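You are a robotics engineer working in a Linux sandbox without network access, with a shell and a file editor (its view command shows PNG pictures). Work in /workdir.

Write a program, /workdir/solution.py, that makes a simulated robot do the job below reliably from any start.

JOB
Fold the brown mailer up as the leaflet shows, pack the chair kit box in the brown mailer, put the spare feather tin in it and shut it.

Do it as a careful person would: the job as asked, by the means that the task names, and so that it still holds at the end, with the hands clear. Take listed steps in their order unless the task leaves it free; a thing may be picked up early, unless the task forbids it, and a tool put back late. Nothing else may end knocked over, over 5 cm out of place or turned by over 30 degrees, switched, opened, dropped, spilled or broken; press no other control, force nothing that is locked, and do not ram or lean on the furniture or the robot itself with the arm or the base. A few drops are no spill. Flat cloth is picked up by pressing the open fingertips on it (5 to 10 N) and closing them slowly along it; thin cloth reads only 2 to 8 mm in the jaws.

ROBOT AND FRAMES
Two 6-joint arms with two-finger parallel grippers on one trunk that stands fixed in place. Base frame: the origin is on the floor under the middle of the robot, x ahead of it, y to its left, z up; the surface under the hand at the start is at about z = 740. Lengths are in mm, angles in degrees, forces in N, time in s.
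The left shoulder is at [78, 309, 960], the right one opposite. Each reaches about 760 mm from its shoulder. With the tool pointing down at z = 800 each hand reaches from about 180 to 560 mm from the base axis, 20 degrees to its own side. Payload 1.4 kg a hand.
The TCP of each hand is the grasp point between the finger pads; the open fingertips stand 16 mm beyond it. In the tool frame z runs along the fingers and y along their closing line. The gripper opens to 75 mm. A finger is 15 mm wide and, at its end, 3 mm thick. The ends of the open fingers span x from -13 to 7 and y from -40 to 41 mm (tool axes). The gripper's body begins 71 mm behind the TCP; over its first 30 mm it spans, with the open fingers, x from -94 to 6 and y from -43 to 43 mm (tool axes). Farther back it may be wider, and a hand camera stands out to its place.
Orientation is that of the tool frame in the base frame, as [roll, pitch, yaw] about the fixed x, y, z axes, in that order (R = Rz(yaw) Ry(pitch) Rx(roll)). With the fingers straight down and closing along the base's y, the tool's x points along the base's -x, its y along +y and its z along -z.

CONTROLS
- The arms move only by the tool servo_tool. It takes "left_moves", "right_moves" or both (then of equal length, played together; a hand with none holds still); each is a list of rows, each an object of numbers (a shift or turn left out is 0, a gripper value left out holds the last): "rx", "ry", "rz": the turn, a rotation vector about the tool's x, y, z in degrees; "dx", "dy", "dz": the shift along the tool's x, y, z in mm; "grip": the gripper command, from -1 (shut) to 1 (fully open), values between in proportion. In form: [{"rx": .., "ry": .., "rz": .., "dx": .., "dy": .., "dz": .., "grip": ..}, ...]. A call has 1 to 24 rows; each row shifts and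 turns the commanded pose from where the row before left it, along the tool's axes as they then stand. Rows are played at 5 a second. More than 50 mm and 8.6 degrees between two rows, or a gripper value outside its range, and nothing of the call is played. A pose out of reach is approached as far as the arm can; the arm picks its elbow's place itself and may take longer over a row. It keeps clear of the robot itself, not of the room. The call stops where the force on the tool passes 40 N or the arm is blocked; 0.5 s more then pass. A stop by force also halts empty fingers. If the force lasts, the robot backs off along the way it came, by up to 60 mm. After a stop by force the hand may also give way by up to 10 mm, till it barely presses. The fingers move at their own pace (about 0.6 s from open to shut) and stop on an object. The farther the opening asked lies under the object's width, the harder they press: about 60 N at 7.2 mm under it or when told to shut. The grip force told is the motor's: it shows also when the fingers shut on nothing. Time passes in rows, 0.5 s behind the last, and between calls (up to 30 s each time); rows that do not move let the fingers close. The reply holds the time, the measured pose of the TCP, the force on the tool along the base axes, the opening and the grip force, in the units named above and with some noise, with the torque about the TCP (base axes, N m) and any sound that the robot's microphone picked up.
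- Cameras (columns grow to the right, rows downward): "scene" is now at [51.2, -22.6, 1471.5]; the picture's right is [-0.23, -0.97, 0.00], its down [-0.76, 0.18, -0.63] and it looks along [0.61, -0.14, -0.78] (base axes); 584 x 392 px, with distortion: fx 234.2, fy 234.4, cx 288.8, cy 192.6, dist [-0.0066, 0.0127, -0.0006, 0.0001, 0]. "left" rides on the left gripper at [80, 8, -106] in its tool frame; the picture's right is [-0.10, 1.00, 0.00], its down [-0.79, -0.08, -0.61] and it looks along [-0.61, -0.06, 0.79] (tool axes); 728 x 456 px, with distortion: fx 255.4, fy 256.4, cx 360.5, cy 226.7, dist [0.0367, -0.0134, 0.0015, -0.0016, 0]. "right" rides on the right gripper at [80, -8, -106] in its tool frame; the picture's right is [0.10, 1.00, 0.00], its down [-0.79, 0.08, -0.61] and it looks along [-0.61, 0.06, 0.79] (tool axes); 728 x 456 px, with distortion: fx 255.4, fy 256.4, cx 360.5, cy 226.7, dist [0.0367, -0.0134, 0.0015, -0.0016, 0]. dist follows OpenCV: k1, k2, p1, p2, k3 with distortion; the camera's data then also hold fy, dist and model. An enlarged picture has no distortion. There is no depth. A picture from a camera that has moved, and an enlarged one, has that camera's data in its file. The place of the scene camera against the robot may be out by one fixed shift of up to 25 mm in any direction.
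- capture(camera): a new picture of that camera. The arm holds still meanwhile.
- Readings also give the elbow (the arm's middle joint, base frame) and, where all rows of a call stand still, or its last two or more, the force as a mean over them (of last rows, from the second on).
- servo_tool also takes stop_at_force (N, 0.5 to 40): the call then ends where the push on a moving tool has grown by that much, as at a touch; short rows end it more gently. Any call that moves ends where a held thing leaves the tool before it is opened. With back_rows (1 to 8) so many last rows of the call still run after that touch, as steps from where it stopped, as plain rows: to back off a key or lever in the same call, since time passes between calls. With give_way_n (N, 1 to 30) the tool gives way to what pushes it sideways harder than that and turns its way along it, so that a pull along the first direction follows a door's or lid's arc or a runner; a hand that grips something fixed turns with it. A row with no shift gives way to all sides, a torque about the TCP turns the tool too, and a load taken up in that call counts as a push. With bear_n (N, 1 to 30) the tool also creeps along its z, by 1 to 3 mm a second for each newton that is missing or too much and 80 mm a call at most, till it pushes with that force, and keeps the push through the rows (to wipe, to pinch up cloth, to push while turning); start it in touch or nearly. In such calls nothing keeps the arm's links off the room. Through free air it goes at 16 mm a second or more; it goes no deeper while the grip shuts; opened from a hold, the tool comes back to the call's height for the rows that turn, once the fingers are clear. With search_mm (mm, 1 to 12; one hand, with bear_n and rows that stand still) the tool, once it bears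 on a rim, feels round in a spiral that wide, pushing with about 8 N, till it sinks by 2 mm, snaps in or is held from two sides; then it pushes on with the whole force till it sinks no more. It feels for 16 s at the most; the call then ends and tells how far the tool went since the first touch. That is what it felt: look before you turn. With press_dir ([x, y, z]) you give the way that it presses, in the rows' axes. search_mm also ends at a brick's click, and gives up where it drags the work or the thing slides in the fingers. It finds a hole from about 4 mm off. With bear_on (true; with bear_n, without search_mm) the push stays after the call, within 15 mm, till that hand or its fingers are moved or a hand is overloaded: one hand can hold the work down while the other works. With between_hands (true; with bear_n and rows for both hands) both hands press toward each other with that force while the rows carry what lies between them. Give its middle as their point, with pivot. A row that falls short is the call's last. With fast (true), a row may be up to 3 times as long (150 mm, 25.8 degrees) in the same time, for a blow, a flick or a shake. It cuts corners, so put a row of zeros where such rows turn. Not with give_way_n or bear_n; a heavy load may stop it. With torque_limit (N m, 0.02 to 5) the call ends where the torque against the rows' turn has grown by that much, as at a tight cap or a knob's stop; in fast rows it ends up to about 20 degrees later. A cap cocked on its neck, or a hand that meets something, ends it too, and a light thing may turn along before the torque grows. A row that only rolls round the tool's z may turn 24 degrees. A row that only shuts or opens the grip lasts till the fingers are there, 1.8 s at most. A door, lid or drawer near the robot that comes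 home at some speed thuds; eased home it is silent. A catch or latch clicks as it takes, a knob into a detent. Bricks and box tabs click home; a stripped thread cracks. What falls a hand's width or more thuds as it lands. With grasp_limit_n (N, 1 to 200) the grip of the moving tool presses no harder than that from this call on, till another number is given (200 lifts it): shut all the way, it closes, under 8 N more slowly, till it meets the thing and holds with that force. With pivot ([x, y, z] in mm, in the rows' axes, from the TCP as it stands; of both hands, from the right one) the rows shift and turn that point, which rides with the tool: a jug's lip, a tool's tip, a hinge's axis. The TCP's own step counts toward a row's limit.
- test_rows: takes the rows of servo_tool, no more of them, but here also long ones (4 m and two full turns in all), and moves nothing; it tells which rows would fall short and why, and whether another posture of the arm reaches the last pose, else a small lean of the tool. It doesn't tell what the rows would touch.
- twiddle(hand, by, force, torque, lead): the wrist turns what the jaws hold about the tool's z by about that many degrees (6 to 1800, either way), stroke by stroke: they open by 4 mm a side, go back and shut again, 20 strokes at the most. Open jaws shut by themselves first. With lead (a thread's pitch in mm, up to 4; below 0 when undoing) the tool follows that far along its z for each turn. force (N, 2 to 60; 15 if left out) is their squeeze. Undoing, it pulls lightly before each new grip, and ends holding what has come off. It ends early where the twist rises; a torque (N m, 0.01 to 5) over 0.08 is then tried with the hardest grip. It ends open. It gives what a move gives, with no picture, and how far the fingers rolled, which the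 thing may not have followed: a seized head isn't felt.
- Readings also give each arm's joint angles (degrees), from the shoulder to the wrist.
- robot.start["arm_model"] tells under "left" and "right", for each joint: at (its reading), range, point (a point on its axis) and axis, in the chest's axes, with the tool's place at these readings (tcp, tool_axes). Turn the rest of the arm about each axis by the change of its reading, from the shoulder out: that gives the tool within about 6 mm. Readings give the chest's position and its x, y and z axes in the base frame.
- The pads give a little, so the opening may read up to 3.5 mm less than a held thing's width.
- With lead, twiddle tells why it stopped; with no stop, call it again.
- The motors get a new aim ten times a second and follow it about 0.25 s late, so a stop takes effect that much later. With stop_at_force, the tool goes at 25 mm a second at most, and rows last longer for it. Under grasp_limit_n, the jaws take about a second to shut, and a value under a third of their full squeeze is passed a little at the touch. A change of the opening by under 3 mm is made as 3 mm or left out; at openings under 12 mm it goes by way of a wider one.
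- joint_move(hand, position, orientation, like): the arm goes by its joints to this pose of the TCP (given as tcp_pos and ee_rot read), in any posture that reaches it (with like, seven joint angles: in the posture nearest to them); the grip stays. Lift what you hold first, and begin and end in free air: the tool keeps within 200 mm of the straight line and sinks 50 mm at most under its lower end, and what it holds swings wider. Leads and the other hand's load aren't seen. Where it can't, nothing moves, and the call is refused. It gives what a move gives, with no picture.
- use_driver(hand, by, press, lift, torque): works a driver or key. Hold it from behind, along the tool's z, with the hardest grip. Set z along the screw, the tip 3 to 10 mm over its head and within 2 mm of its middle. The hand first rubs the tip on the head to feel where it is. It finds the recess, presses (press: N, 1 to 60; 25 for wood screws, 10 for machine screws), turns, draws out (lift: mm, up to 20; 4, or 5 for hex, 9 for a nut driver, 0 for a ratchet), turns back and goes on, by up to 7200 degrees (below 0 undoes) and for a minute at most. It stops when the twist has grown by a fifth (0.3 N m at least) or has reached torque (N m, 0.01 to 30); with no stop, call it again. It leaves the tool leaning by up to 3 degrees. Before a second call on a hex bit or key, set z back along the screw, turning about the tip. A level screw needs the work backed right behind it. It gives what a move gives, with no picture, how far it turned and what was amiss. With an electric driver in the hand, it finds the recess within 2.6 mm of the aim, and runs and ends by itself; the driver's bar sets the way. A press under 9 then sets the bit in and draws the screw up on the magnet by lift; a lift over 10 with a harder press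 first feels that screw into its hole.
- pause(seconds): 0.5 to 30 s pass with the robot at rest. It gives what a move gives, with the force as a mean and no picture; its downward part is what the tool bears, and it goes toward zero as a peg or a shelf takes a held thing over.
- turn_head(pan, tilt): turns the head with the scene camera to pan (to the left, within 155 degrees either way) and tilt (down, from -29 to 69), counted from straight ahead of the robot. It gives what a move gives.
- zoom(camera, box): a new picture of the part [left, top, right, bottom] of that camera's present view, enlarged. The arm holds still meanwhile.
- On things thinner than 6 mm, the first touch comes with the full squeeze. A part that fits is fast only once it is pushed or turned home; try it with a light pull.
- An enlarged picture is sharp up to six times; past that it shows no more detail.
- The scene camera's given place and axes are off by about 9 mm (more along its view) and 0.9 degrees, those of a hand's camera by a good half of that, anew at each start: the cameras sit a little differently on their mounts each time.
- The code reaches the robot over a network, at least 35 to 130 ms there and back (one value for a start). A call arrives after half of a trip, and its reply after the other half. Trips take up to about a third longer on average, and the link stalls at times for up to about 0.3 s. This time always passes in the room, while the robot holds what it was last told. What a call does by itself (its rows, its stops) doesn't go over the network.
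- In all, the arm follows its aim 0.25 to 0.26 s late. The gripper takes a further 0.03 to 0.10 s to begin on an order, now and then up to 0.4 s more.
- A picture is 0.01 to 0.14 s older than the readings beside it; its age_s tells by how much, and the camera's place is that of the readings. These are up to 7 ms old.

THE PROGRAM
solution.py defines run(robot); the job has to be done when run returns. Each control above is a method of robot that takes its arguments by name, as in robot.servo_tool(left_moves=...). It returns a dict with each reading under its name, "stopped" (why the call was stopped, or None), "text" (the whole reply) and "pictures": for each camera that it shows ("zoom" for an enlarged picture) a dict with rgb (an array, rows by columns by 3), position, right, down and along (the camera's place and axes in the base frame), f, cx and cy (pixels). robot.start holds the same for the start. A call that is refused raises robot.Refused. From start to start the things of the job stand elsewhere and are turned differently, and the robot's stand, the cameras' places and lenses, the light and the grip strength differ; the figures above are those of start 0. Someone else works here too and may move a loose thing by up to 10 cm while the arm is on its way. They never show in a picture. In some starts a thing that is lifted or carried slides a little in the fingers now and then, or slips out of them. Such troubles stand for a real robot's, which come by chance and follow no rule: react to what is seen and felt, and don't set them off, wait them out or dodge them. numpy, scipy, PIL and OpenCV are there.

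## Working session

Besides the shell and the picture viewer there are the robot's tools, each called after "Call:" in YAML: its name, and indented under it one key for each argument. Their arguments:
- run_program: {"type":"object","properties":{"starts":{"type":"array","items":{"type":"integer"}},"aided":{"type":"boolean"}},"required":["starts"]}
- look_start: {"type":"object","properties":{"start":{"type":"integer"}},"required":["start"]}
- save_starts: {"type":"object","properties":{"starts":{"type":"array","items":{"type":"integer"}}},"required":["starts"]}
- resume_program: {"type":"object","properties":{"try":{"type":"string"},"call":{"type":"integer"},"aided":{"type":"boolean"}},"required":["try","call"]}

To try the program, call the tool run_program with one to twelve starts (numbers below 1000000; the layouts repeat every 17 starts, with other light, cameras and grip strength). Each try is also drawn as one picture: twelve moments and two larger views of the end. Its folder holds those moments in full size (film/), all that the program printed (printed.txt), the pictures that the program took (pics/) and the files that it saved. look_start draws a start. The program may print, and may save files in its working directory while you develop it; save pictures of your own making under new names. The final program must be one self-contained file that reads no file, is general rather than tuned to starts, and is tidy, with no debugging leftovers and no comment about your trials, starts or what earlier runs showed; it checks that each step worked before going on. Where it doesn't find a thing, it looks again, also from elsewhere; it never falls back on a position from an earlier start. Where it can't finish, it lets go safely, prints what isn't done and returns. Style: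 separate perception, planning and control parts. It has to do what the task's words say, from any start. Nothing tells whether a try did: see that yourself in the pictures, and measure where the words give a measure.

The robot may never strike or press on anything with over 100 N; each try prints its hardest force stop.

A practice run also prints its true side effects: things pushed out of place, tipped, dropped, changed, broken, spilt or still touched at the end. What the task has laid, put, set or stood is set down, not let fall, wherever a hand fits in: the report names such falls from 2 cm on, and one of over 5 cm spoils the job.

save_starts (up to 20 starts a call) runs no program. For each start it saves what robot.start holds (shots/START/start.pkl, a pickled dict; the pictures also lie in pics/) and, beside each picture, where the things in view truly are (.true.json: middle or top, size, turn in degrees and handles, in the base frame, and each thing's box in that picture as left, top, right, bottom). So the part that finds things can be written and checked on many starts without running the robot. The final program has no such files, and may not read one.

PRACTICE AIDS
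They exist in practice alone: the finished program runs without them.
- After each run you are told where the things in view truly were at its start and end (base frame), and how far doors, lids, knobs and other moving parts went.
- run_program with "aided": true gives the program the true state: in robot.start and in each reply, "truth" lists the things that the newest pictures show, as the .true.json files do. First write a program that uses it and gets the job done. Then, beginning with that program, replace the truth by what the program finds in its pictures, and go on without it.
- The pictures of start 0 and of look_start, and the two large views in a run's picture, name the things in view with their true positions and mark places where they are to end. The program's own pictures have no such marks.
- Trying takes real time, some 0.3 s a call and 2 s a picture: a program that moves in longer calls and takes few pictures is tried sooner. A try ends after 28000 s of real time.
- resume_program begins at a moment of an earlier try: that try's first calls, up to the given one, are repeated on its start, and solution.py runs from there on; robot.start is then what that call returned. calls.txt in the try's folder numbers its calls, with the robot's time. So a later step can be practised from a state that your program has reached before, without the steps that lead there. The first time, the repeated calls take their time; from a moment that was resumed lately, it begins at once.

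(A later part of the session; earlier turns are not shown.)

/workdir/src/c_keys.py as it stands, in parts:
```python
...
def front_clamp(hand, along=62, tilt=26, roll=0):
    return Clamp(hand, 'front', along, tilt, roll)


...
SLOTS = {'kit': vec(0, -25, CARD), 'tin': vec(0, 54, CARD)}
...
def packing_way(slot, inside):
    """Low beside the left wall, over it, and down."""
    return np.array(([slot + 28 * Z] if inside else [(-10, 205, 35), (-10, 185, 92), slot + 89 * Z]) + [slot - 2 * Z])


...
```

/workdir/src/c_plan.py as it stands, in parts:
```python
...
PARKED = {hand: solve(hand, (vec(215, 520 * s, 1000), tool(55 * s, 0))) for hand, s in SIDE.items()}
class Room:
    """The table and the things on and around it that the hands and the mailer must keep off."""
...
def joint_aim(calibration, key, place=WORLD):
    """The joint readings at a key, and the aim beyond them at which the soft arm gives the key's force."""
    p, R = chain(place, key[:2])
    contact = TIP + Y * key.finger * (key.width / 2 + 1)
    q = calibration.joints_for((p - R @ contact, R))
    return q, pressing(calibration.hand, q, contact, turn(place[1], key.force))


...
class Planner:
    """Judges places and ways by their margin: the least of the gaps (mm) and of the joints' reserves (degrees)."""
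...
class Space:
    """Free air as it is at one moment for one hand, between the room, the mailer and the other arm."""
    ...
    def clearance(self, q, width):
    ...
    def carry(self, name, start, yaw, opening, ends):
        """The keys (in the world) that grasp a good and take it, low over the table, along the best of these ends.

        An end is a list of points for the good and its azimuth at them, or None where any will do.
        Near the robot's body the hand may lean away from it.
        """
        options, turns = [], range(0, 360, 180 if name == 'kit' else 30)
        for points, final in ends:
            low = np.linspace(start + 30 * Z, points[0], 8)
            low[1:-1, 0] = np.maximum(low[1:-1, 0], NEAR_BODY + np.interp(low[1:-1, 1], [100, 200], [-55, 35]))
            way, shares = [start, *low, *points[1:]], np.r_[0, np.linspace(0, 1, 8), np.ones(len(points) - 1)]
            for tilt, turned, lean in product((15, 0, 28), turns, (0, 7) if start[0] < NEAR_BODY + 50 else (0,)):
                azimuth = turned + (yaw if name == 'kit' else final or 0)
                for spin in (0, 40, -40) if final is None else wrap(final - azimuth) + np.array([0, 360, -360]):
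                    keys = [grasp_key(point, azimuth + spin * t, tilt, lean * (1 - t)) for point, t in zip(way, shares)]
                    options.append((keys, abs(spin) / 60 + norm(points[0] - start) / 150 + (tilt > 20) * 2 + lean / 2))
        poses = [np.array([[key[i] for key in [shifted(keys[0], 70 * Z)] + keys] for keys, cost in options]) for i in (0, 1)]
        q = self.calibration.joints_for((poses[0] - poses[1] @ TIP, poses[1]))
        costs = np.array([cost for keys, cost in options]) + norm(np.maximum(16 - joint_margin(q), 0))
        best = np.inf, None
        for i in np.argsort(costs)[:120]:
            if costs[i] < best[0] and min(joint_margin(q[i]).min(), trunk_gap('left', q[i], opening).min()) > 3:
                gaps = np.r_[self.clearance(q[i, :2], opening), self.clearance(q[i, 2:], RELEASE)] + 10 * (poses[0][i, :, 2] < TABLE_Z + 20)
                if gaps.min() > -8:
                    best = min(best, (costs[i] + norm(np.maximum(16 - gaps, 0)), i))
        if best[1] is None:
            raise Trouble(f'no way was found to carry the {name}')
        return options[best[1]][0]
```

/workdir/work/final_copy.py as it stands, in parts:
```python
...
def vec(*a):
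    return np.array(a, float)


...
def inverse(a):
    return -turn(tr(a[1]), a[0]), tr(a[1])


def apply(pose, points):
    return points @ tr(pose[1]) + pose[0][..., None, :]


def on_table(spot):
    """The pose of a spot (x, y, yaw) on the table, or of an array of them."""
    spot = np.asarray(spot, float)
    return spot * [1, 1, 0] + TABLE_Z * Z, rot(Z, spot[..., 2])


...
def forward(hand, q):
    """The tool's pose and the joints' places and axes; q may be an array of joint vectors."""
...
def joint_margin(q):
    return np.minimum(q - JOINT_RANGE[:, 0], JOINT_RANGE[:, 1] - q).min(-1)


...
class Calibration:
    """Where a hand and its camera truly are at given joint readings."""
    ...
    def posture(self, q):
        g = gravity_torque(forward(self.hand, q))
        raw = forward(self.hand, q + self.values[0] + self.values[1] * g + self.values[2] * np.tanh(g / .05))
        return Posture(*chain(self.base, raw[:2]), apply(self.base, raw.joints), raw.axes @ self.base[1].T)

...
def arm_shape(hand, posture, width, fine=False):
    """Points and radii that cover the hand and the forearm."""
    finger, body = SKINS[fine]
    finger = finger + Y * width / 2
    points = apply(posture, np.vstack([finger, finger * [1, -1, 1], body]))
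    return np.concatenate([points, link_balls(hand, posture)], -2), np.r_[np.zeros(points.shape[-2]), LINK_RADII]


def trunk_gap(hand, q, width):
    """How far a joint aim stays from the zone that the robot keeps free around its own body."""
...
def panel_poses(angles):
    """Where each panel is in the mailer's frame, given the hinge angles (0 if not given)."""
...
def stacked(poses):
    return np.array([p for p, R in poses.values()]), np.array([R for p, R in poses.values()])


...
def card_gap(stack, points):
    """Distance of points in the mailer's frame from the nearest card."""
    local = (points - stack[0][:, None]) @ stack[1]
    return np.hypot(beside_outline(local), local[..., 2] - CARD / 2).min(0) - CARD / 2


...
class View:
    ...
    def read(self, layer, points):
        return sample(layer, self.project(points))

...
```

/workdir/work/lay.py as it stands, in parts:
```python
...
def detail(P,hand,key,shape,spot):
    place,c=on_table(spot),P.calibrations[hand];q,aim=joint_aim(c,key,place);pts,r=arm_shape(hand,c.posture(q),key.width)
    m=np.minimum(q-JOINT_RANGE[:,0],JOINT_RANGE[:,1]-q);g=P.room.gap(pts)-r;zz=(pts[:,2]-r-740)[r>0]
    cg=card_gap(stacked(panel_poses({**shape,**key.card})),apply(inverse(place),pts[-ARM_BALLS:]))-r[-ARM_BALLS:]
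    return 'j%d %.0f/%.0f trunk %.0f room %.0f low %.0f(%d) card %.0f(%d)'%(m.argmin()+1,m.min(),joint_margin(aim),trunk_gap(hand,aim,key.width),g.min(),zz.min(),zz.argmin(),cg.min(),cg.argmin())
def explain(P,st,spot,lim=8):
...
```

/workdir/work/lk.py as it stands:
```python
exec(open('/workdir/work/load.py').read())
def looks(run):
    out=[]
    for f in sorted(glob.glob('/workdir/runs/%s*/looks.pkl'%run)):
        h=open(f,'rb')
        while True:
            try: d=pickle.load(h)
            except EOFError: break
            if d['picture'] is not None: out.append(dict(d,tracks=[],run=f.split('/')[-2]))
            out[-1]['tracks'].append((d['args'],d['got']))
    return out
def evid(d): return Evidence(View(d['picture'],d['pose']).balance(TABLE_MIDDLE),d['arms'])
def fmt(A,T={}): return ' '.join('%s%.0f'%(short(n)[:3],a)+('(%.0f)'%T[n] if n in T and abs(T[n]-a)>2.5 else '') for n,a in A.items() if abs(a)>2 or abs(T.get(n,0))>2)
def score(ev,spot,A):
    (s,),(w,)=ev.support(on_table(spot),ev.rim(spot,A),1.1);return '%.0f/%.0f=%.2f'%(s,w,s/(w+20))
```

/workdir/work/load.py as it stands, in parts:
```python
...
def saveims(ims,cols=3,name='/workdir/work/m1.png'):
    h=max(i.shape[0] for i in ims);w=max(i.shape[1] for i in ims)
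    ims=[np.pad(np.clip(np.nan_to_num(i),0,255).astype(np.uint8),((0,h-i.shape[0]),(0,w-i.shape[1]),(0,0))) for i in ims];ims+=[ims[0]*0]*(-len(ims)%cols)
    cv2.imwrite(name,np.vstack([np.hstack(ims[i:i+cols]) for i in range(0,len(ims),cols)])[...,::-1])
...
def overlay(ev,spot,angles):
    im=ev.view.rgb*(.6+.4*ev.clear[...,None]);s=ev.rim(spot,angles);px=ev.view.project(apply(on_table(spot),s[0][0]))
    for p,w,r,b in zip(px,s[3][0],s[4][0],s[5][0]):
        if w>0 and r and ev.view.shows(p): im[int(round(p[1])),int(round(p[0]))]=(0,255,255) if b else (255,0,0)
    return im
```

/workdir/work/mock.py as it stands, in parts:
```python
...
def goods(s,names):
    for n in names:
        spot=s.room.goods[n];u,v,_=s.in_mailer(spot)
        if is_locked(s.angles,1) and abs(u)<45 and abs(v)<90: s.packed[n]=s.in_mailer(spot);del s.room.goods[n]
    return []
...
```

View /workdir/work/m1.png

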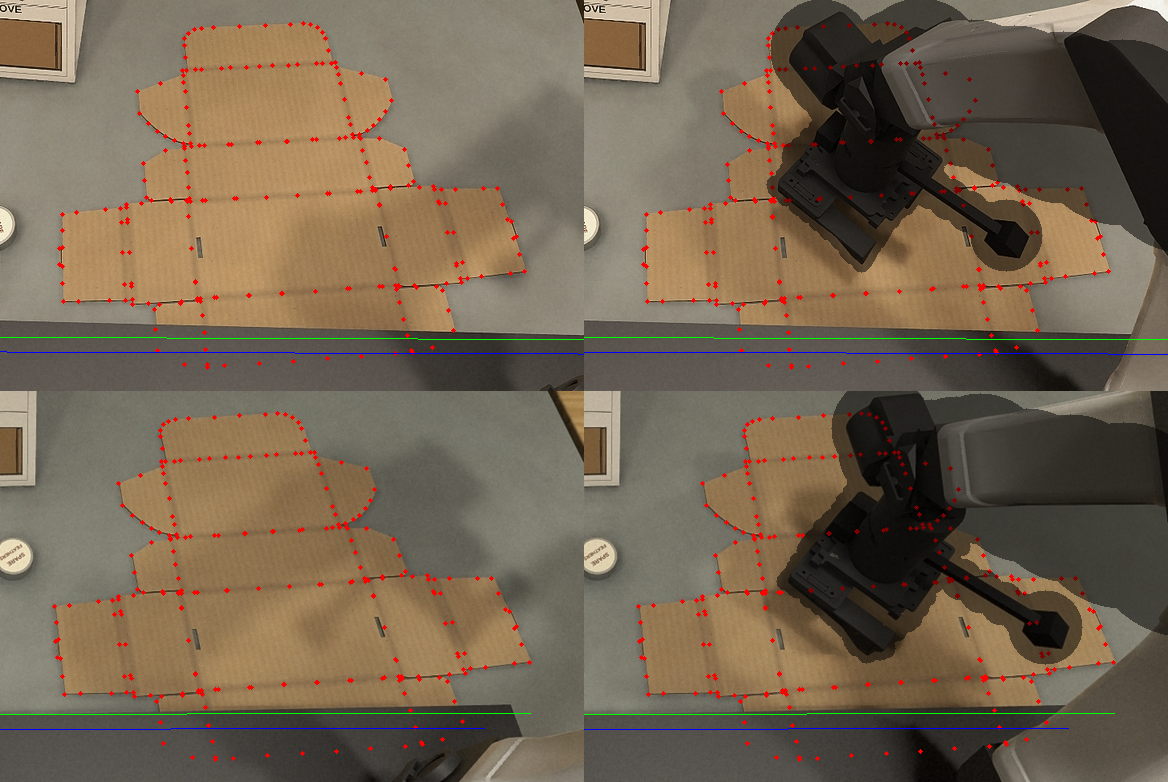

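```bash
cd /workdir/work; export OMP_NUM_THREADS=1; cat >> load.py <<'P'
def state(run,call=None):
    S=pickle.load(open(glob.glob('/workdir/runs/%s*/states.pkl'%run)[0],'rb'));S=S[call or max(S)]
    cal={h:Calibration(h,v) if v is not None else Calibration(h) for h,v in S['cal'].items()};room=Room(*S['room'][:2]);room.goods=S['room'][2]
    return S,Planner(cal,room)
P
cat > t3.py <<'P'
exec(open('lk.py').read())
exec(open('/workdir/src/c_plan.py').read().replace("        best = np.inf, None\n        for i in np.argsort(costs)","        DBG.update(locals())\n        best = np.inf, None\n        for i in np.argsort(costs)"))
exec(open('lay.py').read().split('CAL0')[1].split('\n',1)[1])
DBG={}
S,P=state('103_start17');spot=S['spot'];print(spot,S['angles'])
Sp=Space(P,'left',spot,S['angles'],arm_shape('right',forward('right',PARKED['right']),75,True),['tin'])
way=apply(on_table(spot),packing_way(SLOTS['kit'],False));g=P.room.goods['kit']
try: Sp.carry('kit',vec(*g[:2],740),g[2],75,[(way,spot[2]-90)]);print('ok')
except Trouble: pass
q=DBG['q'];m=np.minimum(joint_margin(q).min(1),trunk_gap('left',q,75).min(1))
for j in np.argsort(-m)[:2]:
    k=DBG['options'][j][0][0];print(k.R[:,2]*100,'\n  j',joint_margin(q[j]),'\n  t',trunk_gap('left',q[j],75),'\n  c',Sp.clearance(q[j],55))
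    pts,r=arm_shape('left',P.calibrations['left'].posture(q[j,-2]),55,True);loc=apply(inverse(on_table(spot)),pts);c=card_gap(Sp.card,loc)-r;i=c.argmin();print(i-len(r),loc[i],r[i],c[i])
    pts,r=arm_shape('left',P.calibrations['left'].posture(q[j,-1]),55,True);loc=apply(inverse(on_table(spot)),pts);c=card_gap(Sp.card,loc)-r;i=c.argmin();print(i-len(r),loc[i],r[i],c[i])
print('clamp')
for spot in (vec(362,-130,6),vec(372,-135,2),vec(361,-131,-3)):
  for along,tilt,roll in ((62,26,0),(62,36,0),(75,26,0),(75,36,0),(45,20,0),(62,15,0),(62,5,0),(75,5,0),(62,26,180),(62,10,180)):
    o=[]
    for back in (80,90,95):
        k=front_clamp('left',along,tilt,roll).key;c=P.calibrations['left'];q=joint_aim(c,k,on_table(spot))[0];pts,r=arm_shape('left',c.posture(q),3,True);loc=apply(inverse(on_table(spot)),pts)[-23:]
        g=card_gap(stacked(panel_poses({'front':90,'back':back})),loc)-r[-23:];o.append('%.0f(%d)'%(g.min(),g.argmin()))
    print(spot,along,tilt,roll,*o,loc[g.argmin()],'j%.0f t%.0f'%(joint_margin(q),trunk_gap('left',q,3)))
  break
P
python t3.py
```

```text
[351.8 -97.8  29.6] {'front': 90, 'back': np.float64(90.0), 'lid': np.float64(-24.400000000000002), ('back ear', 1): 90, ('back ear', -1): 90, 'tuck': np.float64(73.6), ('front ear', 1): 90, ('wing', 1): np.float64(0.4999999999999978), ('front ear', -1): 90, ('wing', -1): np.float64(0.0), ('outer', -1): 90, ('top', -1): 82, ('inner', -1): 97, ('outer', 1): 90, ('top', 1): 82, ('inner', 1): 97}
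[ 24.6  -8.  -96.6] 
  j [45.1 57.  52.1 57.4 61.6 55.1 47.6 41.3 36.4 32.8 43.5 25.3 35.9] 
  t [230.5 220.7 222.5 188.2 155.1 123.4  93.   64.4  38.6   2.9  32.  135.1 121.3] 
  c [74.6  4.6 34.6 35.3 36.  33.1 -0.6  2.6 -1.2 15.6 31.9 -0.5  0.7]
-486 [ 52.5 -58.5 190.8] 0.0 -0.5315838912735242
-562 [49.5 -2.9 68.4] 0.0 0.7361118397591184
[ 44.6 -14.5 -88.3] 
  j [68.6 64.4 65.7 55.7 46.9 39.1 32.4 26.6 22.  18.6 29.2 54.8 61.5] 
  t [204.4 200.3 200.7 166.8 134.3 103.   73.   44.   16.  -10.1  29.  126.3 110.5] 
  c [73.4  3.4 33.4 34.1 34.8 31.2 -1.4 18.4  8.8 -6.1 39.1 -0.6  0.5]
-554 [ 49.5 -66.1 193.5] 0.0 -0.5746293122746211
-271 [-49.5  10.4  61.8] 0.0 0.499941164104575
clamp
[ 362. -130.    6.] 62 26 0 27(13) 27(13) 17(8) [-16.4  37.3 246.9] j63 t81
[ 362. -130.    6.] 62 36 0 27(14) 27(14) 18(8) [-17.   74.8 248.1] j52 t79
[ 362. -130.    6.] 75 26 0 27(14) 27(14) 16(8) [-15.3  50.8 246.6] j60 t80
[ 362. -130.    6.] 75 36 0 27(14) 27(14) 20(8) [-15.8  88.2 247.7] j49 t78
[ 362. -130.    6.] 45 20 0 24(11) 24(11) 17(8) [-17.7  -2.6 243.3] j61 t83
[ 362. -130.    6.] 62 15 0 24(11) 24(11) 14(8) [-16.8  -3.4 238.3] j55 t82
[ 362. -130.    6.] 62 5 0 24(10) 24(10) 14(8) [-18.  -38.8 223.8] j39 t83
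[ 362. -130.    6.] 75 5 0 24(10) 24(10) 13(8) [-17.1 -25.4 223.8] j41 t82
[ 362. -130.    6.] 62 26 180 30(14) 30(14) 18(8) [ -8.8 121.1 206. ] j-31 t71
[ 362. -130.    6.] 62 10 180 30(14) 25(8) 6(8) [-10.2  70.  215.7] j-32 t74
```

```bash
cd /workdir/work; export OMP_NUM_THREADS=1; cat > t3.py <<'P'
exec(open('lk.py').read())
L={d['n']:d for d in looks('103_start17')}
ims=[]
for n in (172,175,179,187):
    d=L[n];ev=evid(d);got=d['tracks'][0][1];ims.append(overlay(ev,got[2],got[3]))
saveims(ims,2)
P
python t3.py
```

```text
(no output)
```

View /workdir/work/m1.png

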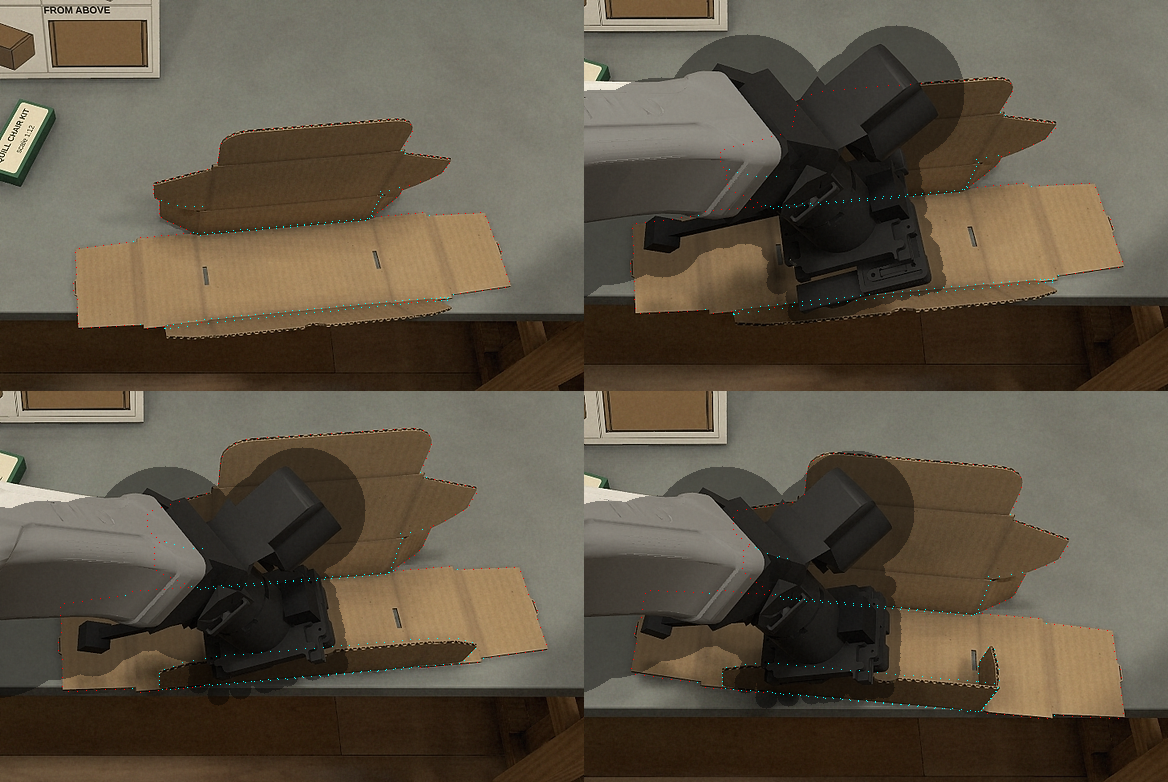

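```bash
cd /workdir; ls; ls src work; wc -l src/*; cat build.sh; cat log.sh
```

```text
build.sh
log.sh
pics
runs
shots
solution.py
src
start0
work
src:
a_model.py
b_see.py
b_zeyes.py
c_keys.py
c_plan.py
d_move.py
e_job.py
z_dev.py

work:
base.py
bodyS.pkl
cal.py
cal5.pkl
e1.py
ed.py
fast.py
final_copy.py
geom.py
kin.py
l.txt
last.sh
lay.pkl
lay.py
lib.py
lk.py
load.py
m1.png
m2.png
m_a.txt
m_b.txt
mk.sh
mkset.py
mock.py
mont.py
o.txt
o1.txt
o2.txt
plot.py
pose5.pkl
r.txt
rect_raw.png
set5.pkl
sweep.sh
t.py
t2.py
t3.py
views5.pkl
vis.py
x1.py
z.sh
   408 src/a_model.py
   359 src/b_see.py
   111 src/b_zeyes.py
   367 src/c_keys.py
   271 src/c_plan.py
   319 src/d_move.py
   252 src/e_job.py
   137 src/z_dev.py
  2224 total
#!/bin/bash
# usage: build.sh            -> final;   build.sh "dict(until=3)" -> dev
cd /workdir
python - "$1" <<'P'
import glob,sys
s='\n\n\n'.join(open(f).read().strip('\n') for f in sorted(glob.glob('src/[a-e]_*.py')))+'\n'
if sys.argv[1]: s+=open('src/z_dev.py').read()+'\n'+(sys.argv[1] if 'CFG' in sys.argv[1] else 'CFG = '+sys.argv[1])+'\n'
open('solution.py','w').write(s);compile(s,'solution.py','exec')
P
#!/bin/bash
# log.sh RUN [all]
for f in /workdir/runs/$1*/dev.txt; do echo "== $f"; if [ -n "$2" ]; then cat $f; else grep -Ev '^ +[0-9]+ [a-z_<>]+ [lr] [0-9]+ tip|^ good .* 0\.[6-9][0-9] e|^ cal ' $f; fi; done | sed -E 's/ (fr|[lr](fe|be|o))(89|90)\??( |$)/ /g; s/ (fr|[lr](fe|be|o))(89|90)\??( |$)/ /g; s/ [lr](t8[24]|i97)\??//g; s/ +/ /g' | cut -c1-180
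```

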